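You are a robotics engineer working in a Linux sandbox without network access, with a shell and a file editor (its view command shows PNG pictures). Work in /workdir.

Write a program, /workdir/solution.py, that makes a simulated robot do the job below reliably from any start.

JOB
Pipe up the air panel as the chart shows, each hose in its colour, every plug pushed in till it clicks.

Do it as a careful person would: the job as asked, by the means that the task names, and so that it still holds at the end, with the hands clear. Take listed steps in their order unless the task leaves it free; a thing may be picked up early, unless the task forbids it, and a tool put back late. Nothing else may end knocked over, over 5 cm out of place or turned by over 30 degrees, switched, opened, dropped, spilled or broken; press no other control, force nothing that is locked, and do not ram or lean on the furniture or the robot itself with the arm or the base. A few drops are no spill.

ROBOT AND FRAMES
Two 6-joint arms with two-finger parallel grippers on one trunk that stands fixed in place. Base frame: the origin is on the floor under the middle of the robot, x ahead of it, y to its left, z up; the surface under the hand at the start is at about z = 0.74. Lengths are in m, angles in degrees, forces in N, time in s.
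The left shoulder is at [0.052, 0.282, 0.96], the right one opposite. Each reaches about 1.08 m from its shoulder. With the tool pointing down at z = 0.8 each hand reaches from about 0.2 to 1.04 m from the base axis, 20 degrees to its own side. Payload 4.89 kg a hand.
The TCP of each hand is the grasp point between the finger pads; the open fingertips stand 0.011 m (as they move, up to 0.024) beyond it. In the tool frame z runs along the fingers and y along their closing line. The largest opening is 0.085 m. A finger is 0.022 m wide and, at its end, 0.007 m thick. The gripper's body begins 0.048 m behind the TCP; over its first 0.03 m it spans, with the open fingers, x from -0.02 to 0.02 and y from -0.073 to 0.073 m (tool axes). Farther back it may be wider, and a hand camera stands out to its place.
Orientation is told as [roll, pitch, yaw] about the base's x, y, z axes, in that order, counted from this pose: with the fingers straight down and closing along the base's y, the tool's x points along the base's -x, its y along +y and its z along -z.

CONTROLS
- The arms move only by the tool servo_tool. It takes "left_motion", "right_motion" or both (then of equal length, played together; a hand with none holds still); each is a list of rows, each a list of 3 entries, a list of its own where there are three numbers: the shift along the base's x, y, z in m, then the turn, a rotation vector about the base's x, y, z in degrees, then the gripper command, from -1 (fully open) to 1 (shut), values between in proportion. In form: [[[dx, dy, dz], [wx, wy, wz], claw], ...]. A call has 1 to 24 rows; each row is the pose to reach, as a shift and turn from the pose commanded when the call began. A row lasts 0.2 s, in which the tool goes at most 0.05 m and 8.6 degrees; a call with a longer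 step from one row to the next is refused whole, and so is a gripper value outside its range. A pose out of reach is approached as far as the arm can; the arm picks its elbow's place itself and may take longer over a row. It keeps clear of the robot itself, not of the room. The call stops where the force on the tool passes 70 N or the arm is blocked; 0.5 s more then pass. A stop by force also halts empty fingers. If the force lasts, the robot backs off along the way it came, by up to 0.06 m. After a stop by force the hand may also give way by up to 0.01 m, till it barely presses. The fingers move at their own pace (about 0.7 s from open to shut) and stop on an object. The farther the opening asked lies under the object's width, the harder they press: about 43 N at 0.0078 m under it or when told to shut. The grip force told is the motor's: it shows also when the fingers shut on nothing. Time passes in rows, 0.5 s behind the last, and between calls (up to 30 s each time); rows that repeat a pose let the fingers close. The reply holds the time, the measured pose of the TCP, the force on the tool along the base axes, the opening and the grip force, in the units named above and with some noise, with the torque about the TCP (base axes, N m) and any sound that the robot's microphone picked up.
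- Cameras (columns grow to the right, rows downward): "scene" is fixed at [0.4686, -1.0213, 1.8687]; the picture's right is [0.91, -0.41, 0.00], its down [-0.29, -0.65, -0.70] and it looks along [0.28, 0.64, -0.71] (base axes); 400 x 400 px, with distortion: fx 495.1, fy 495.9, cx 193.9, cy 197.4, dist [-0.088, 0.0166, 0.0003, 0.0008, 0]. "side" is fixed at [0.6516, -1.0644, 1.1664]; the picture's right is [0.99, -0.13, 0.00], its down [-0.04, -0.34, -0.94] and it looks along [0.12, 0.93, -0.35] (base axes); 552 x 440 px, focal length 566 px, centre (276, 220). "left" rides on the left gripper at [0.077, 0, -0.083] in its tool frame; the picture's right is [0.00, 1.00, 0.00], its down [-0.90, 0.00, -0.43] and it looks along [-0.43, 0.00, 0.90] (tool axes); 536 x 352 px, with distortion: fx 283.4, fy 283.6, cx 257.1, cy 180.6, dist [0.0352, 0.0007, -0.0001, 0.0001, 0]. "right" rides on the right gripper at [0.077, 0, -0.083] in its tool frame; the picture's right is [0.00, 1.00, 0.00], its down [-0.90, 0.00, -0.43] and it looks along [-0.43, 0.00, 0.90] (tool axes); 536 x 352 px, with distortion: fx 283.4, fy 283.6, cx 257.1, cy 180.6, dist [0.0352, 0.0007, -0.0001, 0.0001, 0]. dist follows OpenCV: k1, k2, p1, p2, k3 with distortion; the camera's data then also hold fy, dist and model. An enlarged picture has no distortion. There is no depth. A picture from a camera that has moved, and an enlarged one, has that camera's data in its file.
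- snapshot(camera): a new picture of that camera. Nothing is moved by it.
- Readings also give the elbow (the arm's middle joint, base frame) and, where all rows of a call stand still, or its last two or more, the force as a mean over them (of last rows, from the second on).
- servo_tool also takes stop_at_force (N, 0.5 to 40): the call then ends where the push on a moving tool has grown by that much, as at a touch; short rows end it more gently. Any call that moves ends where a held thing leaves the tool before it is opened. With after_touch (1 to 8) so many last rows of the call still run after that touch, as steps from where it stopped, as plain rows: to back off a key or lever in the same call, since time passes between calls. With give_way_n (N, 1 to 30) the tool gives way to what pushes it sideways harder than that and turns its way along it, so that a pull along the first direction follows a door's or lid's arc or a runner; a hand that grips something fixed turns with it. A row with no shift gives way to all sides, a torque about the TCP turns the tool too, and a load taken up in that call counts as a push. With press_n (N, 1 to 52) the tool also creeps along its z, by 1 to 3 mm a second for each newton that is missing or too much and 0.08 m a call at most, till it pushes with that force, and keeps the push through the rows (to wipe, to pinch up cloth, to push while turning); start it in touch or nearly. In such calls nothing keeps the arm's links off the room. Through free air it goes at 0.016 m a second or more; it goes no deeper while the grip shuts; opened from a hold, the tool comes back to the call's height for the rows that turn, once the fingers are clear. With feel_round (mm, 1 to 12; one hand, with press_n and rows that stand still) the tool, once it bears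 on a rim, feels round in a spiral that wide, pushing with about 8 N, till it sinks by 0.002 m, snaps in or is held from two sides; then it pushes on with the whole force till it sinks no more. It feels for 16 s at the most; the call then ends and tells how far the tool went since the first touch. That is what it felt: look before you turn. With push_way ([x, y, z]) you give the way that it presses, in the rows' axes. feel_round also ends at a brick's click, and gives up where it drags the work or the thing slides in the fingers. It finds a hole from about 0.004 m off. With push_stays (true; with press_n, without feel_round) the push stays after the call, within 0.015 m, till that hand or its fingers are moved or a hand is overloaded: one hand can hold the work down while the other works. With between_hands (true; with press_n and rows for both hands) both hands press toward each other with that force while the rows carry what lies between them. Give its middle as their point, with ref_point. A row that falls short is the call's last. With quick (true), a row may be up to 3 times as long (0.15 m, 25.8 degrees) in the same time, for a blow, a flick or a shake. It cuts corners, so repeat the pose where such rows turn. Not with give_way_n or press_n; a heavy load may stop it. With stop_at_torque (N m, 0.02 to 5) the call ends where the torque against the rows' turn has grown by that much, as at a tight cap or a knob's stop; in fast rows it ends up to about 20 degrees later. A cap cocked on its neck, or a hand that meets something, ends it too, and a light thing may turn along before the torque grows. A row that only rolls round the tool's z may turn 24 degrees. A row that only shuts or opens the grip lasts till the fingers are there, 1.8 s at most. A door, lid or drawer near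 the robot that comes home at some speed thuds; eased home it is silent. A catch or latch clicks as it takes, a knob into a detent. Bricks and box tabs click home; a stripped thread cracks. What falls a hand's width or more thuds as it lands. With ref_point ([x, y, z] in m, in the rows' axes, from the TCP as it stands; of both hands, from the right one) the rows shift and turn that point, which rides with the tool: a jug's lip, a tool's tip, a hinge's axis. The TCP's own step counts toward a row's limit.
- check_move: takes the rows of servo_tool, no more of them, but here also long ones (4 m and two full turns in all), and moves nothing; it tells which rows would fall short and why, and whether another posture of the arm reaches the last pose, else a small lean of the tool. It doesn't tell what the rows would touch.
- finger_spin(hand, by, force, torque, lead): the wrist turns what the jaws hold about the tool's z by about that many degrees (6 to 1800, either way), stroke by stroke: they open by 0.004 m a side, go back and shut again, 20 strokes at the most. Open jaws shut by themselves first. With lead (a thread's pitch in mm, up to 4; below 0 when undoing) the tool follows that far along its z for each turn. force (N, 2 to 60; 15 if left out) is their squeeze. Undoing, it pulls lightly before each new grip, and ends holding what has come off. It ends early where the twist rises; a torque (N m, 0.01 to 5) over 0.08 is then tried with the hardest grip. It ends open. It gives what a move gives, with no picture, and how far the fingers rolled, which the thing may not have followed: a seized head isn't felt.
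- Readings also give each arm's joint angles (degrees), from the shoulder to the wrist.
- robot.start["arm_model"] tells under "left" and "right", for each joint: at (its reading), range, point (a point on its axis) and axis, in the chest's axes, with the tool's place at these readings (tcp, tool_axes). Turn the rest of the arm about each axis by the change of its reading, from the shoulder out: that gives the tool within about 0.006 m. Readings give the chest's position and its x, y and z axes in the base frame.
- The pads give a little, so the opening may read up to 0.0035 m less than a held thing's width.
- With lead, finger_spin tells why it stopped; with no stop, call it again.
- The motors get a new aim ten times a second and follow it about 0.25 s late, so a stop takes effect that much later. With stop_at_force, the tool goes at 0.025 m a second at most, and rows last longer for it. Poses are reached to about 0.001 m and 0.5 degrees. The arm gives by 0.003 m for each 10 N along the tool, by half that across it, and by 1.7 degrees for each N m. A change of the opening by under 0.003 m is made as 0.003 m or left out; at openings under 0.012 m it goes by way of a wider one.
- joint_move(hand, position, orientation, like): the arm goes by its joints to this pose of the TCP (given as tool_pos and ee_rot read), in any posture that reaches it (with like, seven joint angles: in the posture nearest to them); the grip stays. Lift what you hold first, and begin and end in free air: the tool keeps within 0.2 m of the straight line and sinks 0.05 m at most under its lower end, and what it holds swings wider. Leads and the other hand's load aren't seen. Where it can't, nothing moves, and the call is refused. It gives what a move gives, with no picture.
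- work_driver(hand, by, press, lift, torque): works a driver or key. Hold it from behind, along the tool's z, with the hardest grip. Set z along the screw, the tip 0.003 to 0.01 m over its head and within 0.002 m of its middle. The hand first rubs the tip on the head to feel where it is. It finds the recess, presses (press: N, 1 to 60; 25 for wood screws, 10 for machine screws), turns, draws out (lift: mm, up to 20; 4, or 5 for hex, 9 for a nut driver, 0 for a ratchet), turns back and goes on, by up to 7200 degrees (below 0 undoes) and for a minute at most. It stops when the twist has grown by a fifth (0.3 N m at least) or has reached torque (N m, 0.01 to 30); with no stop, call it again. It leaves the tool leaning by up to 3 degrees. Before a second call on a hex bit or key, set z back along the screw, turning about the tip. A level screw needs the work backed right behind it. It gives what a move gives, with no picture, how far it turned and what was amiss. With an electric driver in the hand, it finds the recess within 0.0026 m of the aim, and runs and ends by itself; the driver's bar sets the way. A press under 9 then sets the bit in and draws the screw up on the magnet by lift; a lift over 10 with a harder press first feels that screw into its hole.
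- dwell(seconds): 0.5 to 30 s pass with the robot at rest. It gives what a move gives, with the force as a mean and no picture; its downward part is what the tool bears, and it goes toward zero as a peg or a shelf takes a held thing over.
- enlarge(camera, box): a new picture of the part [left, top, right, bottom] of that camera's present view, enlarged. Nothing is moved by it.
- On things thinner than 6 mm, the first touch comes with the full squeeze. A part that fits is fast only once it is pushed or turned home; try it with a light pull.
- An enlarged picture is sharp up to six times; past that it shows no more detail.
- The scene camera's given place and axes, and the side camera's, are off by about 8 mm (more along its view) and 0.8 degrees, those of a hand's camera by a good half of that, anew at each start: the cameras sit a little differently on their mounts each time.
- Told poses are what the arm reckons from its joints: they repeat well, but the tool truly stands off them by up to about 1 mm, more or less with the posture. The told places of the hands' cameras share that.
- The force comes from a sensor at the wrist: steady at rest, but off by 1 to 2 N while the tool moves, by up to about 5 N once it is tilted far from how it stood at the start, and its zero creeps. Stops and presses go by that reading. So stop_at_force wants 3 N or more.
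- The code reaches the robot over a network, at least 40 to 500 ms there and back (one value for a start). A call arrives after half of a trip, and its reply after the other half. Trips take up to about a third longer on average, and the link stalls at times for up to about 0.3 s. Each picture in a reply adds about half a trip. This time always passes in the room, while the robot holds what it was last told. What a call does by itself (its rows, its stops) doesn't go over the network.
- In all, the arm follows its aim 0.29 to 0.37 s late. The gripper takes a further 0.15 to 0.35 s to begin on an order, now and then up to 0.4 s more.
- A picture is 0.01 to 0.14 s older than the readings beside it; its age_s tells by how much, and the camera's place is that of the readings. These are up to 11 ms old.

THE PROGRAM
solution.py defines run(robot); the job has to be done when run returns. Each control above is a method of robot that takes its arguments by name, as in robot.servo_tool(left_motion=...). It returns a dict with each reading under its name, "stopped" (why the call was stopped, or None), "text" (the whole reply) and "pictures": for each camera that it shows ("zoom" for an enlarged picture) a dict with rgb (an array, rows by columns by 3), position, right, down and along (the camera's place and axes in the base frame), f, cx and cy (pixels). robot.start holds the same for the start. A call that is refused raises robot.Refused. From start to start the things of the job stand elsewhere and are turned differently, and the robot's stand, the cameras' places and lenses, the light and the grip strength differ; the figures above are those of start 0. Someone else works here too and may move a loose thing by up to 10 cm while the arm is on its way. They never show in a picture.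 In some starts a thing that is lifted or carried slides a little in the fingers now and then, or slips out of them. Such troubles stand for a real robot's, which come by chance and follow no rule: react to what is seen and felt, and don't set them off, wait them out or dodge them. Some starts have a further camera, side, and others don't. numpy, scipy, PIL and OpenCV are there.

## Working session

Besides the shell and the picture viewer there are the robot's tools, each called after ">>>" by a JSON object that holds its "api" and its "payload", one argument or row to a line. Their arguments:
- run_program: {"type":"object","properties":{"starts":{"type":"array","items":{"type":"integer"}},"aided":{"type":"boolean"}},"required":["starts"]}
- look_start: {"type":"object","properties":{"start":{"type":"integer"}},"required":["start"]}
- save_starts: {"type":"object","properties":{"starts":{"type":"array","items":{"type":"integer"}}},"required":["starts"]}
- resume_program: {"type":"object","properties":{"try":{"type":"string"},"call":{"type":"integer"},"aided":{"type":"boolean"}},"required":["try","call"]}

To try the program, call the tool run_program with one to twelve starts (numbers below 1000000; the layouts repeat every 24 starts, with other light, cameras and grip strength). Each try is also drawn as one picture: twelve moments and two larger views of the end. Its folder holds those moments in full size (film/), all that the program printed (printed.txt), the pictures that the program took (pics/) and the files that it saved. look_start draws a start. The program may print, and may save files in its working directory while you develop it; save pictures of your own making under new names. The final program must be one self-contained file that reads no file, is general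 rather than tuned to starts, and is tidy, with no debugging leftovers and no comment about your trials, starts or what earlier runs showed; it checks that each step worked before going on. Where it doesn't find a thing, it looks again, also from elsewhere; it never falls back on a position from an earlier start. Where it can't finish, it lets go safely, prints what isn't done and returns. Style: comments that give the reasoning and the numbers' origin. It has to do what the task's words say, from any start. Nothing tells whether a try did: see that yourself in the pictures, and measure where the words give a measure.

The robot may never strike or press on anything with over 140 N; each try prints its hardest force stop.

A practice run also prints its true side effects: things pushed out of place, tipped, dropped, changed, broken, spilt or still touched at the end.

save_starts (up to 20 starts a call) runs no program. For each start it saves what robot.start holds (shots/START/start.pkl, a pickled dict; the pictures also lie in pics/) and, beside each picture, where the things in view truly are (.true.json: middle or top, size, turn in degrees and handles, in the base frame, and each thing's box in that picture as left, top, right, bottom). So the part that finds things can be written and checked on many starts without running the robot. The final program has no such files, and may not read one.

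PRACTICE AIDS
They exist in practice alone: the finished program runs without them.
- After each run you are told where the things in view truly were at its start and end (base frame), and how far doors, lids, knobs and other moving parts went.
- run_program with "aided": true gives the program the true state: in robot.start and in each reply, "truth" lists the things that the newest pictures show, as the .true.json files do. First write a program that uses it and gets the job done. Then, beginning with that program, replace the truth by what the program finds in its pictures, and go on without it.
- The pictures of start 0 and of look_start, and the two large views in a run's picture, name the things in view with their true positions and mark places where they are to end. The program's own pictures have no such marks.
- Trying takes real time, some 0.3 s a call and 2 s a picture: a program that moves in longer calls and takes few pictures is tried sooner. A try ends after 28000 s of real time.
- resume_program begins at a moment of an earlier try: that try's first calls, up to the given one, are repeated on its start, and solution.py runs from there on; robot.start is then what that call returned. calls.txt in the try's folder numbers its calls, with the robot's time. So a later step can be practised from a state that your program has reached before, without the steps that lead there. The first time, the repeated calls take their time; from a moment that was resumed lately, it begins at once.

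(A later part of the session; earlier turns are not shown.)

```bash
cd /workdir && wc -l src/* && cat src/p5*
```

```text
    25 src/dbg.py
    20 src/e.py
    35 src/e1.py
    23 src/h262.py
   286 src/p1.py
   593 src/p2.py
   125 src/p3.py
   198 src/p4.py
   847 src/p5.py
    29 src/res.py
  2181 total


# ---------------------------------------------------------------------------------------------
# One arm getting about and looking round
# ---------------------------------------------------------------------------------------------

def straight(start, end):
    """Poses 2 cm apart along the straight way from start to end."""
    count = int(dist(start[0], end[0]) / 0.02) + 1
    return [blend(start, end, (k + 1) / count) for k in range(count)]


def shifted(pose, shift):
    return pose[0] + shift, pose[1]


class Scout:
    """An arm that knows the room: it plans its ways and finds things."""

    def __init__(self, arm, room):
        self.arm, self.room, self.side = arm, room, arm.side
        self.panel = None

    def joints_along(self, poses):
        """Joint angles from the present aim through these poses, each leg straight in the
        joints; None if a pose is out of reach."""
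        marks = [self.arm.linkage.inverse(pose) for pose in poses]
        if any(mark is None for mark in marks):
            return None
        start = self.arm.linkage.inverse(self.arm.aim, -1)
        marks = [self.arm.joints() if start is None else start] + marks
        legs = [np.linspace(a, b, int(np.abs(b - a).max() / 2) + 2)[1:] for a, b in zip(marks, marks[1:])]
        return np.concatenate([marks[:1]] + legs)

    def drive(self, choices, pace=1.0):
        """Go the first of these ways that is as clear as its two ends allow, else the clearest."""
        best, least = None, np.inf
        for poses in choices:
            joints = self.joints_along(poses)
            if joints is None:
                continue
            hard, soft = self.room.clearance(self.arm, joints, max(self.arm.opening, self.arm.width()))
            lack = [max(min(0.016, gaps[0], gaps[-1]) - 0.001 - gaps.min(), 0) for gaps in (hard, soft)]
            if (hard.min() > 0 or not lack[0]) and 10 * lack[0] + lack[1] < least:
                best, least = joints, 10 * lack[0] + lack[1]
            if least < 0.005:
                break
        if best is None:
            raise Setback(f"the {self.arm.name} arm has no clear way")
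        if least >= 0.005: note('TIGHT way', least)  #DBG
        tcp, axes, _ = self.arm.linkage.forward(best[1:])
        self.arm.go(zip(tcp, axes), pace)

    def reachable(self, pose):
        """The pose, drawn toward the arm's foot as far as it takes to be reached."""
        back = unit((self.arm.linkage.foot - pose[0]) * [1, 1, 0])
        for distance in np.arange(0, 0.3, 0.02):
            if self.arm.linkage.inverse(shifted(pose, back * distance), 1) is not None:
                return shifted(pose, back * distance)
        return pose

    def raised(self, pose, height):
        lift = (self.panel.bench if self.panel else BENCH_Z) + height - pose[0][2]
        return self.reachable(shifted(pose, UP * lift)) if lift > 0 else pose

    def travel(self, pose, hop=False):
        """Go to a pose over the top of the fitted hoses; a short hop may stay low."""
        start = self.arm.aim
        choices = []
        for height in (0,) * hop + (ARCH_H + 0.05, ARCH_H + 0.13, ARCH_H + 0.21):
            up, over = self.raised(start, height), self.raised(pose, height)
            choices += [straight(start, up) + [over] + straight(over, pose), [up, over, pose]]
        self.drive(choices)

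    def park(self):
        """Out of the other arm's way, and clear of the bench."""
        self.travel((np.array([0.45, 0.55 * self.side, 1.1]), slanted(0, 0)))

    def vantage(self, target, distance, azimuths, tilt):
        """A pose that faces the target, tilted more than asked only where reach demands it."""
        for lean, farther, azimuth in itertools.product(range(tilt, 56, 5), (1, 1.2), azimuths):
            pose = self.arm.facing(slanted(azimuth, lean), target, distance * farther)
            if np.all(self.room.room_at(self.arm, pose, self.arm.opening, 2) > [0.02, 0]):
                return pose
        return None

    def visit(self, target, distance, azimuths, tilt, hop=False):
        """Go and face a target; tells whether that could be done."""
        pose = self.vantage(target, distance, azimuths, tilt)
        if pose is not None:
            self.travel(pose, hop)
        return pose is not None

    def locate_panel(self):
        """Find the panel, and calibrate this hand's camera on its ports."""
        arm, side = self.arm, self.side
        TAG[0] = 'over'  #DBG
        if self.room.panel:
            spots = [self.room.panel.at(0.05, 0.1 * side + v, PORT_H) for v in (0, -0.1, 0.1)]
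        else:
            spots = [[x, y * side, BENCH_Z + PORT_H] for x in (0.72, 0.55, 0.88) for y in (0.15, -0.05, 0.35)]
        for spot in spots:
            if self.visit(np.array(spot), 0.42, [0], 0):
                views = [arm.snapshot()]
                panel = find_panel(views[0])
                if panel:
                    break
        else:
            raise Setback("the panel was not found")
        self.room.panel = panel
        # Views from three sides tell a shift of the mount from a turn; a near one fixes its depth.
        TAG[0] = 'cal'  #DBG
        middle = panel.at(0.05, 0.11 * side, PORT_H)
        for azimuth, tilt, distance in ((90 * side, -30, 0.32), (-80 * side, 25, 0.30), (0, 30, 0.27)):
            if self.visit(middle, distance, [panel.yaw + azimuth], tilt):
                views.append(arm.look(middle, 0.12))
        near = panel.port((side, "A"))
        if self.visit(near, 0.17, [panel.yaw], 10, hop=True):
            views.append(arm.look(near, 0.045))
        fix = arm.fix
        for within in (0.012, 0.003):
            sightings = []
            for view, key in itertools.product([View(view.picture, fix) for view in views], PORTS):
                mouth = None if key in self.room.filled else find_mouth(view, panel.port(key), within)
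                if mouth is not None:
                    sightings.append((view.picture, key, view.project(mouth)))
            if len(sightings) < 10 or len({id(picture) for picture, _, _ in sightings}) < 3:
                raise Setback("too few ports were seen to calibrate the camera")
            fix, panel, miss = calibrate(sightings, panel)
            note('cal', len(sightings), fix, panel.origin, panel.yaw, miss)  #DBG
        if miss > 0.001:
            raise Setback("the views of the panel do not agree")
        arm.fix, self.panel, self.room.panel = fix, panel, panel
        dump(kind='cal', arm=arm.name, origin=panel.origin, yaw=panel.yaw)  #DBG

    def study_chart(self):
        """Read the chart behind the panel; returns its list of (colour, port, port)."""
        TAG[0] = 'chart'  #DBG
        for v, distance in ((0, 0.55), (-0.15, 0.6), (0.15, 0.6), (0, 0.45), (-0.35, 0.6), (0.35, 0.6)):
            target = self.panel.at(0.45, v, 0.11)
            if self.visit(target, distance, [self.panel.yaw], 35):
                found = read_chart(self.arm.snapshot(), self.panel.bench)
                found = found or read_chart(self.arm.look(target, 0.22), self.panel.bench)
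                if found:
                    self.room.chart, wiring = found
                    dump(kind='chart', origin=found[0].origin, yaw=found[0].yaw)  #DBG
                    return wiring
        raise Setback("the chart could not be read")

    def scan(self, spot, distance, border):
        """A view of a spot from as steeply above as can be; None if there is no such pose."""
        self.arm.opening = Arm.FULL_OPENING     # keeps the fingers at the picture's corners
        toward = azimuth_of(spot - self.arm.linkage.foot)
        if not self.visit(spot, distance, [self.panel.yaw, toward], -10):
            return None
        return self.room.veiled(self.arm.look(spot, border))

    def examine(self, plug, sight, azimuth, tilt):
        """Measure a plug from close by. Returns it and points of what lies round it.

        Two views from 0.1 apart give its height and pitch too: it may lie on another hose, or
        be held up at the back by its own.
        """
        arm = self.arm
        arm.opening = 0.07
        for distance in (0.2, 0.28, 0.36):
            middle = self.vantage(plug.centre, distance, [azimuth, self.panel.yaw], tilt)
            if middle:
                poses = [self.reachable(shifted(middle, d * middle[1][:, 1])) for d in (-0.05, 0.05)]
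                if all(np.all(self.room.room_at(arm, pose, arm.opening) > [0.012, 0]) for pose in poses):
                    break
        else:
            raise Setback("the plug can't be seen from close by")
        views = []
        for pose in poses:
            self.travel(pose, hop=bool(views))
            views.append(self.room.veiled(arm.look([plug.centre, plug.centre + 0.03 * sight], 0.048)))
        seen = pinpoint(views, plug, sight)
        if seen is None:
            raise Setback("the plug is not where it was seen")
        floor = self.panel.floor(seen.centre)
        if abs(seen.centre[2] - floor - BODY_FLAT) < 0.0015 and abs(seen.pitch()) < 4:
            seen = Plug.lying(seen.colour, [*seen.centre[:2], floor + BODY_FLAT], azimuth_of(seen.axis))
        # Seen from one side, a raised plug seems to lie beside its true place.
        view = views[-1]
        place = view.at_height(view.project(seen.centre), floor + BODY_FLAT)
        seeming = Plug.lying(seen.colour, place, azimuth_of(seen.axis))
        return seen, clutter_round(seeming, *find_lying(view, self.panel))


# ---------------------------------------------------------------------------------------------
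# One arm fitting hoses
# ---------------------------------------------------------------------------------------------

HOME = np.zeros(3), np.eye(3)
STEM_LEN = TIP - BODY_HALF
GRIPPED = 0.0115, 0.0165    # a body's 13 to 15 mm, with what the pads give
AJAR = 0.026                # frees a body by 5 mm a side, and still fits between its neighbours
SEATED = 0.0015             # a plug that is not quite home stands 2 mm or more off the ring
# Which ways the hand may face, outward from straight ahead, at a port with hoses round it: the
# front row is served from the front, the second from the outer side, where it is still free.
AZIMUTHS = (20, 0, 35, -20, -40), (-90, -75, -105, -60, -45, -120)


class Fitter(Scout):
    """An arm that takes plugs and puts them into ports."""

    def __init__(self, arm, room):
        super().__init__(arm, room)
        self.held = None        # the plug in the hand, in tool axes
        self.laid = False       # whether the hose in work was last put down beside the panel
        self.fetched = False    # whether it has just been raked in or drawn out
        self.failed = []        # where taking a plug has gone wrong
        self.unsure = set()     # ports that have to be looked at before going on

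    def outboard(self, u, v, height=0.0):
        """A place on this arm's half, v counted outward."""
        return self.panel.at(u, v * self.side, height)

    def trail_end(self, key):
        """Where a hose's loose end should lie once the other is in this port: outward of it, in
        line with the lane between the two rows of ports."""
        return self.outboard(0.05, abs(PORTS[key][1]) + 0.255)

    def done_beyond(self, colour):
        """Whether the other half has its hose of this colour already."""
        return any(key[0] != self.side and held == colour for key, held in self.room.filled.items())

    # Taking a plug -----------------------------------------------------------------------------

    def failures(self, plug):
        """How often taking a plug from about this place has gone wrong."""
        return sum(dist(plug.centre, place) < 0.03 for place in self.failed)

    def choose(self, colour, spots, distance, border, rate):
        """Scan spots for the plug that is best to take. Returns the cost, and the plug with the
        line of sight it was seen on and the hand's azimuth, or None if there is none.
        rate(view, plug) is the extra cost of taking a plug.

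        The longer the search, the costlier a plug it settles for.
        """
        best = np.inf, None
        for spot, enough in zip(spots, itertools.chain([0.7, 4], itertools.repeat(AWKWARD))):
            view = self.scan(spot, distance, border)
            plugs, hoses = find_lying(view, self.panel) if view else ([], {})
            note('scan', spot, [(p.colour, self.panel.local(p.centre).round(3).tolist(), round(azimuth_of(p.axis)), round(float(p.doubt), 1), round(float(p.score), 2)) for p in plugs])  #DBG
            for plug in plugs:
                extra = rate(view, plug) if plug.colour == colour else np.inf
                if extra < np.inf:
                    cost, grasp = best_grasp(self.arm, self.room, plug, clutter_round(plug, plugs, hoses))
                    # A plug that seems out of reach among the fixtures may in fact lie on them.
                    cost = min(cost, 15) + plug.doubt + extra
                    cost += (2.5 + plug.doubt) * self.failures(plug)
                    note('option', plug.centre, round(cost, 2), grasp and (grasp.twist, grasp.tilt, grasp.direct))  #DBG
                    if cost < best[0]:
                        best = cost, (plug, unit(view.position - plug.centre),
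                                      grasp.azimuth if grasp else self.panel.yaw)
            if best[0] < enough:
                break
        return best

    def trespass(self, plug):
        """The extra cost of taking a plug whose hose may be the other half's.

        A hose lies nearly straight, so its middle is half its length behind a plug. One that
        lies toward the other half is left to the other arm, unless that has its own already.
        """
        middle = self.panel.local(plug.centre - plug.axis * (HOSE_LEN / 2 + TAIL))[1] * self.side
        return 0 if self.done_beyond(plug.colour) else 100 * max(0.07 - middle, 0)

    def choose_hose(self, colour):
        """Either end of this half's loose hose of a colour."""
        def rate(_, plug):
            # Where its hose is hidden or out of the picture, a plug may point either way.
            return max(self.trespass(plug), self.trespass(plug.flipped()) * (plug.doubt >= 2))

        TAG[0] = 'survey ' + colour  #DBG
        # A scan takes in about 0.3 by 0.45: first behind the panel, then beside and on it, and
        # last the bench's far corner, its end and the other half.
        places = [(0.24, 0.42), (0.24, 0.10), (0.02, 0.46), (0.02, 0.14),
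                  (0.42, 0.55), (0.2, 0.68), (0.2, -0.2)]
        if self.laid:
            places.insert(0, places.pop(2))
        return self.choose(colour, [self.outboard(*place) for place in places], 0.40, 0.15, rate)

    def choose_end(self, colour, anchor):
        """The loose end of the hose that hangs on the port anchor."""
< truncated lines 299-552 >
...el.at(*PORTS[anchor])
        outward = azimuth_of(self.trail_end(anchor) - foot)
        for pose, flip, length in self.pinches(colour, anchor):
            # It goes round by the back, away from the edge, with a quarter of the length slack.
            bearing, facing = azimuth_of(pose[0] - foot), azimuth_of(np.cross(pose[1][:, 1], UP))
            sweep = self.side * ((self.side * (outward - bearing) + 130) % 360 - 130)
            swing = sweep + (outward + flip - facing - sweep + 180) % 360 - 180
            hub = foot + UP * (PORT_H + BODY_HALF + TAIL + 0.35 * length)
            arc = [(hub + 0.65 * length * level(bearing + t * sweep), slanted(facing + t * swing, 0))
                   for t in np.linspace(0, 1, 5)]
            joints = [arm.linkage.inverse(point, 2) for point in [pose] + arc]
            if all(q is not None for q in joints) and np.abs(np.diff(joints, axis=0)).max() < 120:
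                break
        else:
            raise Setback("the hose can't be taken anywhere")
        note('pinch', self.panel.local(pose[0]), round(facing), flip, length, 'sweep', round(sweep), round(swing))  #DBG
        arm.opening = 0.024
        self.travel(shifted(pose, 0.03 * UP))
        arm.follow([pose], stop_at_force=5)
        arm.grip(0)
        if not 0.0012 < arm.width() < 0.006:
            raise Setback(f"the fingers shut to {arm.width() * 1000:.0f} mm, which is no hose")
        # The farther out the grip, the lower it has to come for the plug to rest on the bench.
        downs = [(np.append(arc[-1][0][:2], self.panel.bench + PAD_END + height), arc[-1][1])
                 for height in np.arange(0.5 * (HOSE_LEN - length), 0.15, 0.01)]
        down = next((pose for pose in downs if self.room.room_at(arm, pose, 0.024)[0] > 0.008), arc[-1])
        self.drive([[shifted(pose, 0.03 * UP)] + arc + [down]], 0.5)
        watch_side(self.arm, 'drawn')  #DBG
        arm.grip(0.024)
        arm.go([shifted(arm.aim, 0.05 * UP)], 0.6)

    # Plugging it in ----------------------------------------------------------------------------

    def line_up(self, key, azimuth):
        """Stand the held plug's tip 7 mm over the port's mouth; returns where the mouth is.

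        Plug and ring are measured from one pose, so errors in the camera's place drop out.
        """
        arm, port = self.arm, self.panel.port(key)
        TAG[0] = f'port {key}'  #DBG
        mouth = port
        arm.go([self.over_port(azimuth, mouth, 0.010)], 0.5)
        for _ in range(3):
            self.measure()
            home = self.over_port(azimuth, port, -STEM_LEN)
            if not self.fit_to_plug_in() or self.room.room_at(arm, home, AJAR, but=key)[0] < 0:
                raise Setback("the plug has slid so that it can't be pushed home")
            view = arm.look(port, 0.018)
            seen, share = fit_ring(view, port)
            note('ring', (seen - port) @ turn(UP, azimuth) * 1000, round(share, 2))  #DBG
            dump(kind='ring', seen=seen, port=port, share=share, azimuth=azimuth)  #DBG
            if share > 0.5:
                # The ring's size tells its distance only about as well as the calibration does.
                sight = unit(seen - view.position)
                mouth = seen - 0.5 * sight * ((seen - port) @ sight)
            wanted = self.over_port(azimuth, mouth, 0.007)
            miss = dist(wanted[0], arm.pose()[0])
            swing = np.linalg.norm(turn_between(wanted[1], arm.pose()[1]))
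            arm.go([wanted], 0.5)
            if miss < 0.007 and swing < 7:
                break
        return mouth

    def press(self, distance):
        """Push the held plug down by at most so far; tells whether it clicked.

        The catch takes about 14 N, and push fits up to 30. Under that push the arm gives by up
        to 7 mm and a weak grip lets the plug creep, so a harder push goes a little farther.
        """
        for force, more in ((22, distance + 0.006), (34, 0.006)):
            self.arm.follow([shifted(self.arm.aim, -UP * more)], stop_at_force=force)
            note('push', force, self.plug().tip()[2] - self.panel.bench - PORT_H, self.arm.heard(), self.arm.width(), self.arm.reading[self.arm.name + '_finger_force'])  #DBG
            if "snap" in self.arm.heard():
                return True
            if self.arm.width() < GRIPPED[0]:
                break
        return False

    def push_home(self, key, azimuth):
        """Put the held plug into a port and push till it clicks."""
        arm = self.arm

        def depth():
            return mouth[2] - self.plug().tip()[2]

        for spiral in (2, 3, 4):
            mouth = self.line_up(key, azimuth)
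            # The stem slides in for 5 mm with under 7 N; a hard push on the rim would throw it
            # out of the fingers. So it is tried gently, and felt for if it bears on the rim.
            arm.follow([self.over_port(azimuth, mouth, -0.007)], stop_at_force=7)
            note('probe', depth(), (self.plug().tip() - mouth) @ turn(UP, azimuth) * 1000, (arm.force() @ turn(UP, azimuth)).round(1))  #DBG
            if depth() < 0.0028:
                arm.servo([arm.aim] * 2, press_n=9, push_way=[0, 0, -1], feel_round=spiral)
                note('felt', depth(), (self.plug().tip() - mouth) @ turn(UP, azimuth) * 1000)  #DBG
                # The spiral may go on with the tip already caught, which cants the plug so that
                # it jams. The aim is true to a millimetre, so any more drift is taken back.
                drift = (self.plug().tip() - mouth) * [1, 1, 0]
                if "snap" not in arm.heard() and np.linalg.norm(drift) > 0.0012:
                    arm.follow([shifted(arm.aim, 0.0006 * unit(drift) - drift)])
            if "snap" in arm.heard() or (depth() > 0.0028 and self.press(STEM_LEN - depth())):
                return
            if arm.width() < GRIPPED[0]:
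                raise Setback("the plug slipped out of the fingers")
            arm.follow([shifted(arm.aim, UP * (depth() + 0.010))], stop_at_force=12)
        raise Setback("the plug did not click")

    def let_go(self):
        """Open a little, and draw the fingers back the way they point."""
        self.arm.grip(AJAR)
        self.held = None
        self.arm.go([shifted(self.arm.aim, 0.02 * UP - 0.06 * self.arm.aim[1][:, 2])], 0.6)

    def plug_in(self, key, azimuth):
        self.unsure.add(key)
        self.push_home(key, azimuth)
        self.room.filled[key] = self.held.colour
        self.let_go()

    # Checking the work -------------------------------------------------------------------------

    def lift_at(self, key, colour):
        """How far the plug in a port stands off its ring; infinite if there is none.

        The gap only shows in a flat view. Since a hose may hide it, bad news is checked from
        other sides.
        """
        arm, mouth = self.arm, self.panel.port(key)
        middle, lifts = mouth + BODY_HALF * UP, []
        TAG[0] = f'seat {key}'  #DBG
        for azimuth in (None, 0, -22, 22):
            if azimuth is None:
                # Right after letting go, the hand is already in a good place.
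                camera = arm.camera()
                sight = middle - camera.position
                placed = (np.linalg.norm(sight) < 0.23 and angle_between(sight, -UP) > 58
                          and angle_between(sight * [1, 1, 0], level(self.heading())) < 6)
            else:
                arm.opening = 0.06
                # The second row is seen from farther off, since the hand stays in front of the first.
                distance = 0.2 + 1.1 * PORTS[key][0]
                placed = self.visit(middle, distance, [self.panel.yaw + azimuth * self.side], 53, hop=True)
            if placed:
                lifts.append(fit_seated(arm.look(middle, 0.03), mouth, colour))
                note('lift', key, azimuth, round(lifts[-1] * 1000, 1))  #DBG
                if lifts[-1] < SEATED:
                    break
        if not lifts:
            raise Setback(f"port {key[1]} can't be seen")
        return min(lifts)

    def reseat(self, key, colour, lift):
        """Take hold of a plug that stands proud of its port, and push it home. The catch clicks
        only if it had let go altogether, so it is the next look that tells."""
        arm, model = self.arm, Plug.lying(colour, UP, 0)
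        self.held = model.carried(Grasp(model, 0, 0, -45, 0, 0).pose, HOME)
        try:
            azimuth = self.approach(key, AZIMUTHS[PORTS[key][0] > 0])
            pose = self.over_port(azimuth, self.panel.port(key), lift - STEM_LEN)
            arm.opening = AJAR
            self.travel(shifted(pose, 0.02 * UP - 0.06 * pose[1][:, 2]), hop=True)
            arm.follow([pose], stop_at_force=6)
            if dist(arm.pose()[0], pose[0]) < 0.004:
                arm.grip(0)
                if GRIPPED[0] < arm.width() < GRIPPED[1]:
                    self.press(lift)
            self.let_go()
        finally:
            self.held = None

    def verify(self, key, colour):
        """Look at a port and note what it holds; a plug that is not home is pushed again."""
        lift = self.lift_at(key, colour)
        self.room.filled.pop(key, None)
        if lift < np.inf:
            self.room.filled[key] = colour
        if SEATED <= lift < np.inf:
            self.reseat(key, colour, lift)
        else:
            self.unsure.discard(key)

    # A whole hose ------------------------------------------------------------------------------

    def fit_first(self, colour, key):
        cost, choice = self.choose_hose(colour)
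        if choice is None:
            raise Setback("no plug of its colour was found")
        # An awkward plug gets its turn only once fetching it out has not helped.
        self.fetched = cost > AWKWARD and not self.fetched
        if self.fetched:
            print(f"The {colour} hose is hard to get at; raking it in")
            return self.rake(choice[0])
        direct = self.take(*choice, trespass=cost + 3)
        self.laid = False
        if not direct:
            return self.lay_down(None)
        azimuth = self.approach(key, (0, -20, 20, -40, -60))
        self.lift_clear()
        self.trail(key, azimuth)
        self.plug_in(key, azimuth)

    def fit_second(self, colour, anchor, key):
        cost, choice = self.choose_end(colour, anchor)
        self.fetched = choice is None or (cost > AWKWARD and not self.fetched)
        if self.fetched:
            print(f"The {colour} hose's loose end can't be taken where it is; drawing it out")
            return self.draw_out(colour, anchor)
        if not self.take(*choice):
            return self.lay_down(anchor)
        azimuth = self.approach(key, AZIMUTHS[PORTS[key][0] > 0])
        self.bring_round(anchor, key, azimuth)
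        self.plug_in(key, azimuth)

    def recover(self, anchor=None):
        """After a setback, get the hand empty and free."""
        arm = self.arm
        if self.held is not None and arm.width() > GRIPPED[0]:
            with suppress(Setback):
                return self.lay_down(anchor)
        self.held = None
        with suppress(Setback):
            arm.grip(max(AJAR, arm.width()))
            arm.follow([self.reachable(shifted(arm.aim, 0.04 * UP))], 0.6)

    def insist(self, step, tries=3):
        """Do a step that needs an empty hand, again after a setback; the last one is passed on."""
        for _ in range(tries - 1):
            try:
                return step()
            except Setback as setback:
                print(f"{setback}; trying again")
                self.recover()
        return step()

    def fit_hose(self, colour, ends):
        """Work on a hose till both ends are seen to be home, or till the tries are used up.
        Each step starts from what the ports are known to hold, so any of them can be repeated."""
        self.failed, self.fetched = [], False
        # Four steps do a hose when all goes well.
        for _ in range(16):
            anchor = next((key for key in ends if key in self.room.filled), None)
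            empty = [key for key in ends if key not in self.room.filled]
            unsure = [key for key in ends if key in self.unsure]
            try:
                if unsure:
                    self.verify(unsure[0], colour)
                elif anchor is None:
                    self.fit_first(colour, ends[0])
                elif empty:
                    self.fit_second(colour, anchor, empty[0])
                else:
                    return
            except Setback as setback:
                print(f"{colour} hose {ends[0][1]}-{ends[1][1]}: {setback}")
                note('SETBACK', setback)  #DBG
                watch_side(self.arm, 'setback')  #DBG
                self.recover(anchor)


# ---------------------------------------------------------------------------------------------
# The job
# ---------------------------------------------------------------------------------------------

def in_working_order(wiring):
    """The chart's hoses as (colour, ends).

    A hose starts at its outermost port in the front row, so that its other end can be laid
    beside the panel. The innermost go first: the hand then never reaches across a fitted one.
    """
    hoses = [(colour, sorted(ends, key=lambda key: (PORTS[key][0], -abs(PORTS[key][1]))))
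             for colour, *ends in wiring]
    return sorted(hoses, key=lambda hose: abs(PORTS[hose[1][0]][1]))


def pipe_up(fitters):
    """Fit all hoses. Since work on one may tug at the others, go over them all again till a
    round finds nothing to do."""
    hoses = None
    fitters[1].insist(fitters[1].park)
    for _ in range(4):
        grips = [fitter.arm.grips for fitter in fitters]
        for fitter in fitters:
            if fitter.panel is None:
                fitter.insist(fitter.locate_panel)
            hoses = hoses or in_working_order(fitter.insist(fitter.study_chart))
            for colour, ends in hoses:
                if ends[0][0] == fitter.side:
                    fitter.unsure.update(key for key in ends if key in fitter.room.filled)
                    fitter.fit_hose(colour, ends)
            fitter.insist(fitter.park)
        if grips == [fitter.arm.grips for fitter in fitters]:
            break


def run(robot):
    room = Room()
    fitters = [Fitter(Arm(robot, name), room) for name in ("right", "left")]
    try:
        pipe_up(fitters)
    except Setback as setback:
        print(f"Giving up: {setback}")
        for fitter in fitters:
            fitter.recover()
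            with suppress(Setback):
                fitter.park()
    missing = [f"{'pusher' if key[0] > 0 else 'gate'} {key[1]}" for key in PORTS
               if key not in room.filled or any(key in fitter.unsure for fitter in fitters)]
    print("Not done: " + ", ".join(missing) if missing else "All plugs clicked and were seen to be home.")
```

```bash
cd /workdir && sed -n 295,556p src/p5.py
```

```text
                return 0
            # Where the hose can't be traced, a plug near the middle may be the other half's.
            alone = self.done_beyond(colour) or self.panel.local(plug.centre)[1] * self.side > 0.17
            return 5 if alone else np.inf

        TAG[0] = 'end ' + colour  #DBG
        foot = self.panel.at(*PORTS[anchor])
        spots = [foot + 0.15 * level(self.panel.yaw + a * self.side) for a in (80, 20, -40, -100, 160)]
        return self.choose(colour, spots, 0.38, 0.15, rate)

    def take(self, plug, sight, azimuth, trespass=np.inf):
        """Grip a plug and lift it a little; tells whether it can go straight to its port.
        trespass is the most that is put up with once the plug is seen from close by."""
        arm = self.arm
        TAG[0] = 'close ' + plug.colour  #DBG
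        # Glare on a face can spoil a view, so each new try looks from another angle.
        tilt = (-20, 5, -35)[self.failures(plug) % 3]
        self.failed.append(plug.centre)
        seen, clutter = self.examine(plug, sight, azimuth, tilt)
        if self.trespass(seen) > trespass:
            raise Setback("the plug turns out to be the other half's")
        _, grasp = best_grasp(arm, self.room, seen, clutter)
        cost = _  #DBG
        if grasp is None:
            raise Setback("the plug can't be reached")
        note('grasp', self.panel.local(seen.centre), round(azimuth_of(seen.axis)), round(seen.pitch()), 'moved', seen.centre - plug.centre, round(cost, 2), grasp.twist, grasp.tilt, round(grasp.opening, 3), grasp.direct)  #DBG
        dump(kind='grasp', plug=pl(seen), pose=grasp.pose)  #DBG
        arm.opening = grasp.opening
        self.travel(grasp.backed(0.03), hop=True)
        arm.go([grasp.backed(0.016)])
        arm.follow([grasp.pose], stop_at_force=5)
        note('down', arm.pose()[0] - grasp.pose[0])  #DBG
        if (arm.pose()[0] - grasp.pose[0]) @ grasp.up > 0.0055:
            raise Setback("the fingers came down on something")
        arm.grip(0)
        if not GRIPPED[0] < arm.width() < GRIPPED[1]:
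            raise Setback(f"the fingers shut to {arm.width() * 1000:.0f} mm, which is no plug")
        self.held = seen.carried(arm.pose(), HOME)
        arm.go([shifted(arm.aim, 0.02 * UP)], 0.5)
        TAG[0] = 'held'  #DBG
        self.measure(may_be_reversed=True)
        self.failed.pop()
        return self.fit_to_plug_in()

    def plug(self):
        """The held plug in the base frame."""
        return self.held.carried(HOME, self.arm.pose())

    def measure(self, may_be_reversed=False):
        """Find how the plug sits between the pads now."""
        self.held = between_pads(self.held, self.arm.width())
        prior = self.plug()
        view = self.arm.look(prior.at([[-TAIL - 0.002, 0, 0], [TIP, 0, 0]]), 0.007)
        if may_be_reversed and hose_behind(view, prior) < -0.12:
            prior = prior.flipped()
        plug, share = fit_held(view, prior)
        note('measure', round(share, 2), (plug.centre - prior.centre) @ prior.axes * 1000, turn_between(prior.axes, plug.axes) @ prior.axes, 'w', self.arm.width(), 'behind', round(hose_behind(view, plug), 2))  #DBG
        dump(kind='measure', plug=pl(plug), share=share)  #DBG
        if share < 0.35:
            raise Setback("the plug does not show between the fingers")
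        self.held = plug.carried(self.arm.pose(), HOME)

    def slant(self):
        """The angle from the fingers' direction to the held plug's, toward the camera."""
        return np.degrees(np.arctan2(self.held.axis[0], self.held.axis[2]))

    def fit_to_plug_in(self):
        """Whether the plug sits so that it can be pushed home: at a slant that keeps the hand
        off the panel, with the pads over enough of the body and not far past its front."""
        pad = np.array([[x, 0, PAD_END] for x in (-PAD_HALF, PAD_HALF)]) - self.held.centre
        body = self.held.centre + np.outer(np.arange(-0.0115, 0.012, 0.001), self.held.axis)
        covered_mm = np.sum((np.abs(body[:, 0]) < PAD_HALF) & (body[:, 2] < PAD_END))
        note('hold', 'slant', round(self.slant()), 'covered', covered_mm, 'past', round(((pad @ self.held.axis).max() - BODY_HALF) * 1000, 1))  #DBG
        return 28 < self.slant() < 64 and covered_mm >= 5 and (pad @ self.held.axis).max() < BODY_HALF + 0.006

    # Carrying it -------------------------------------------------------------------------------

    def heading(self):
        """The hand's azimuth, as slanted takes it."""
        return azimuth_of(np.cross(self.arm.aim[1][:, 1], UP))

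    def holding(self, azimuth, pitch, centre):
        """The pose that has the held plug's centre there, its stem pitch degrees below level and
        its hose leaving toward azimuth."""
        if self.slant() > 0:
            axes = slanted(azimuth, self.slant() - 90 + pitch)
        else:
            axes = slanted(azimuth + 180, self.slant() + 90 - pitch)
        return centre - axes @ self.held.centre, axes

    def over_port(self, azimuth, mouth, height):
        """The pose that stands the held plug with its tip so high over a port's mouth."""
        _, axes = self.holding(azimuth, 90, mouth)
        return mouth + UP * height - axes @ self.held.tip(), axes

    def approach(self, key, azimuths):
        """The first of these azimuths from which the held plug can be pushed home there."""
        azimuths, port = self.panel.yaw + self.side * np.array(azimuths), self.panel.port(key)
        gaps = [min(self.room.room_at(self.arm, self.over_port(azimuth, port, height), AJAR, 2, key)[0]
                    for height in (-STEM_LEN, 0.06)) for azimuth in azimuths]
        note('approach', key, np.round(gaps, 4))  #DBG
        best = np.argmax(np.minimum(gaps, 0.008))
        if gaps[best] < 0.001:
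            raise Setback("the plug sits so that it can't be brought to its port")
        return azimuths[best]

    def lift_clear(self):
        """Lift the held plug till the hose's other end hangs free, and stand the hand upright."""
        start = self.arm.aim
        up = self.raised(start, 0.18)
        top = self.raised((start[0], slanted(self.heading(), 0)), 0.37)
        self.drive([straight(start, up) + [top], [up, top]], 0.7)

    def trail(self, key, azimuth):
        """Bring a hanging hose's upper plug to its port, and so lay the rest of it out.

        The hose bows over from the upright plug, and its end hangs 0.055 ahead of it with the tip
        0.267 below, swinging by some 0.04. The bench ends 0.09 in front of the ports and 0.65 to
        the side, so the end is landed well inside that. Then the hand comes down at a slant, which
        tips the lower plug over, and drags it in low till it is in line with the lane.
        """
        u, v = np.abs(PORTS[key])
        aside = 0.055 * (level(self.panel.yaw) - level(azimuth))
        far = self.outboard(0.04, 0.53) + aside
        high = self.raised((far, slanted(azimuth, 0)), 0.37)
        landing = [self.holding(azimuth, 90, far + height * UP) for height in (0.29, 0.245)]
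        self.drive([[high] + landing], 0.6)
        # A swinging end can bounce off the bench and out past its edge. With the hand still this
        # high it swings back, and is at rest within two of its one-second swings.
        self.arm.wait(1.5)
        low = PORT_H + TIP + 0.018
        way = [self.outboard(0.015, 0.45, 0.21) + aside, self.outboard(-0.02, 0.39, 0.14),
               self.outboard(-0.02, 0.32, low), self.outboard(u, v, low)]
        self.drive([[self.holding(azimuth, 90, point + rise * UP) for point in way]
                    for rise in (0, 0.05)], 0.5)

    def near_anchor(self, anchor, toward):
        """A point for the held plug that leaves the hose slack: a pull of 8 N unseats the plug
        at its other end."""
        port = self.panel.port(anchor)
        return port + 0.16 * unit((toward - port) * [1, 1, 0]) + 0.12 * UP

    def bring_round(self, anchor, key, azimuth):
        """Bring a hose's second plug over its port, on an arc round the first so that the hose
        keeps a wide bend. A half turn goes by the front, where the hose stays ahead of the hand."""
        start, foot, port = self.arm.aim, self.panel.port(anchor), self.panel.port(key)
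        bearing = azimuth_of(start[0] - foot)
        sweep = self.side * ((self.side * (azimuth_of(port - foot) - bearing) + 150) % 360 - 150)
        swing = (azimuth - self.heading() + 180) % 360 - 180

        def along(t, rise):
            radius = np.interp(t, (0, 1), (0.16, dist(port, foot)))
            height = 0.12 + rise if t < 1 else TIP + 0.06
            return self.holding(azimuth - (1 - t) * swing, np.interp(t, (0, 0.6), (40, 90)),
                                foot + radius * level(bearing + t * sweep) + height * UP)

        first = straight(start, shifted(start, 0.04 * UP))
        self.drive([first + [self.reachable(along(t, rise)) for t in np.linspace(0, 1, 5)]
                    for rise in (0, 0.04)], 0.6)

    def lay_down(self, anchor):
        """Lay the held plug where it can be taken straight to a port, its hose drawn out behind."""
        arm, start = self.arm, self.arm.aim
        if anchor is None:
            self.lift_clear()
            spot, azimuth = self.outboard(0.01, 0.38), self.panel.yaw + 40 * self.side
            first = []
            points = [spot + out * level(azimuth) + high * UP
                      for out, high in ((0.30, 0.35), (0.29, 0.28), (0.18, 0.14))]
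        else:
            spot, azimuth = self.trail_end(anchor), self.panel.yaw - 90 * self.side
            first = straight(start, shifted(start, 0.04 * UP))
            points = [self.near_anchor(anchor, toward) for toward in (start[0], spot)]
        spot[2] = self.panel.floor(spot) + BODY_FLAT
        down = self.holding(azimuth, 0, spot)
        upright = slanted(azimuth + 180 * (self.slant() < 0), 0)
        way = [self.reachable((point, upright)) for point in points]
        self.drive([first + way + [shifted(down, 0.03 * UP)]], 0.6)
        arm.follow([shifted(down, -0.002 * UP)], stop_at_force=4)
        arm.grip(AJAR)
        self.held, self.laid = None, anchor is None
        arm.go([shifted(arm.aim, 0.04 * UP)], 0.6)

    # Fetching a loose end out of an awkward place ----------------------------------------------

    def rake(self, plug):
        """Draw a loose plug toward the arm, with the shut fingers behind its hose.

        For a grip the hand must stand across the hose. For this it may point outward, which
        reaches 0.1 farther and keeps it off the chart.
        """
        arm, bench = self.arm, self.panel.bench
        self.failed.append(plug.centre)
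        out = level(azimuth_of(plug.axis) + 90)
        out *= np.sign(out @ (plug.centre - arm.linkage.foot))
        for pull, behind, tilt, beyond, flip in itertools.product(
                (0.10, 0.05), (0.04, 0.07, 0.0), range(10, 66, 9), (0.025, 0.015), (1, -1)):
            axes = slanted(azimuth_of(flip * out), flip * tilt)
            heel = plug.centre - behind * plug.axis + beyond * out
            start = np.append(heel[:2], bench + 0.0005) - axes @ [flip * PAD_HALF, 0, PAD_END], axes
            end = shifted(start, -(pull + beyond) * out)
            if all(np.all(self.room.room_at(arm, pose, 0.006, 1) > [0.003, -0.025])
                   for pose in [shifted(start, 0.03 * UP), start] + straight(start, end)):
                break
        else:
            raise Setback("there is no room to rake the hose in")
        note('rake', plug.centre, pull, behind, beyond, tilt, flip)  #DBG
        arm.opening = 0.006
        self.travel(shifted(start, 0.03 * UP))
        # Felt for, the bench's height is surer than the 4 mm that the hose stands over it.
        arm.follow([shifted(start, -0.002 * UP)], stop_at_force=3)
        arm.go([shifted(arm.aim, 0.0005 * UP)])
        watch_side(self.arm, 'rake0')  #DBG
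        arm.follow([shifted(arm.aim, end[0] - start[0])], stop_at_force=12)
        watch_side(self.arm, 'rake1')  #DBG
        arm.go([shifted(arm.aim, 0.04 * UP)], 0.6)

    def pinches(self, colour, anchor):
        """Poses in which the fingers can take the hose that hangs on the port anchor, each with
        the length of hose up to there; the farthest from the port come first."""
        arm, step = self.arm, 0.008
        arm.opening = Arm.FULL_OPENING
        TAG[0] = 'trace'  #DBG
        spot, views = self.panel.at(*PORTS[anchor]), []
        for tilt, aside in ((20, 0), (-10, -0.07), (-10, 0.07)):
            pose = self.vantage(spot, 0.38, [self.panel.yaw], tilt)
            if pose is None:
                raise Setback("the hose can't be seen from three places")
            self.travel(self.reachable(shifted(pose, aside * pose[1][:, 1])), hop=True)
            views.append(arm.look(spot, 0.17))
        points = trace_hose(views, colour, self.panel.port(anchor) + UP * (BODY_HALF + TAIL), step)
        dump(kind='trace', points=points)  #DBG
        # Under 0.1 from the port a grip has no say over the end; the last 0.03 are the plug's.
        for k in range(min(len(points) - 3, int((HOSE_LEN - 0.03) / step)), int(0.1 / step), -1):
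            onward = unit(points[k + 2] - points[k - 2])
            if (points[k, 2] > self.panel.bench - 0.002 and abs(onward[2]) < 0.85
                    and self.panel.local(points[k])[1] * self.side > 0.03):
                tips = max(points[k, 2] - 0.010, self.panel.floor(points[k]) + 0.0005)
                for flip in (0, 180):
                    pose = np.append(points[k, :2], tips + PAD_END), slanted(azimuth_of(onward) + flip, 0)
                    if np.all(self.room.room_at(arm, pose, 0.024, 2) > [0.003, -0.025]):
                        yield pose, flip, k * step

    def draw_out(self, colour, anchor):
        """Take a hose by its length and swing it out beside the panel. This is for an end that
        can't be taken where it is: among the fixtures, or hanging over the bench's edge."""
        arm, foot = self.arm, self.panel.at(*PORTS[anchor])
        outward = azimuth_of(self.trail_end(anchor) - foot)
        for pose, flip, length in self.pinches(colour, anchor):
            # It goes round by the back, away from the edge, with a quarter of the length slack.
            bearing, facing = azimuth_of(pose[0] - foot), azimuth_of(np.cross(pose[1][:, 1], UP))
            sweep = self.side * ((self.side * (outward - bearing) + 130) % 360 - 130)
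            swing = sweep + (outward + flip - facing - sweep + 180) % 360 - 180
            hub = foot + UP * (PORT_H + BODY_HALF + TAIL + 0.35 * length)
            arc = [(hub + 0.65 * length * level(bearing + t * sweep), slanted(facing + t * swing, 0))
                   for t in np.linspace(0, 1, 5)]
            joints = [arm.linkage.inverse(point, 2) for point in [pose] + arc]
            if all(q is not None for q in joints) and np.abs(np.diff(joints, axis=0)).max() < 120:
                break
        else:
            raise Setback("the hose can't be taken anywhere")
        note('pinch', self.panel.local(pose[0]), round(facing), flip, length, 'sweep', round(sweep), round(swing))  #DBG
```

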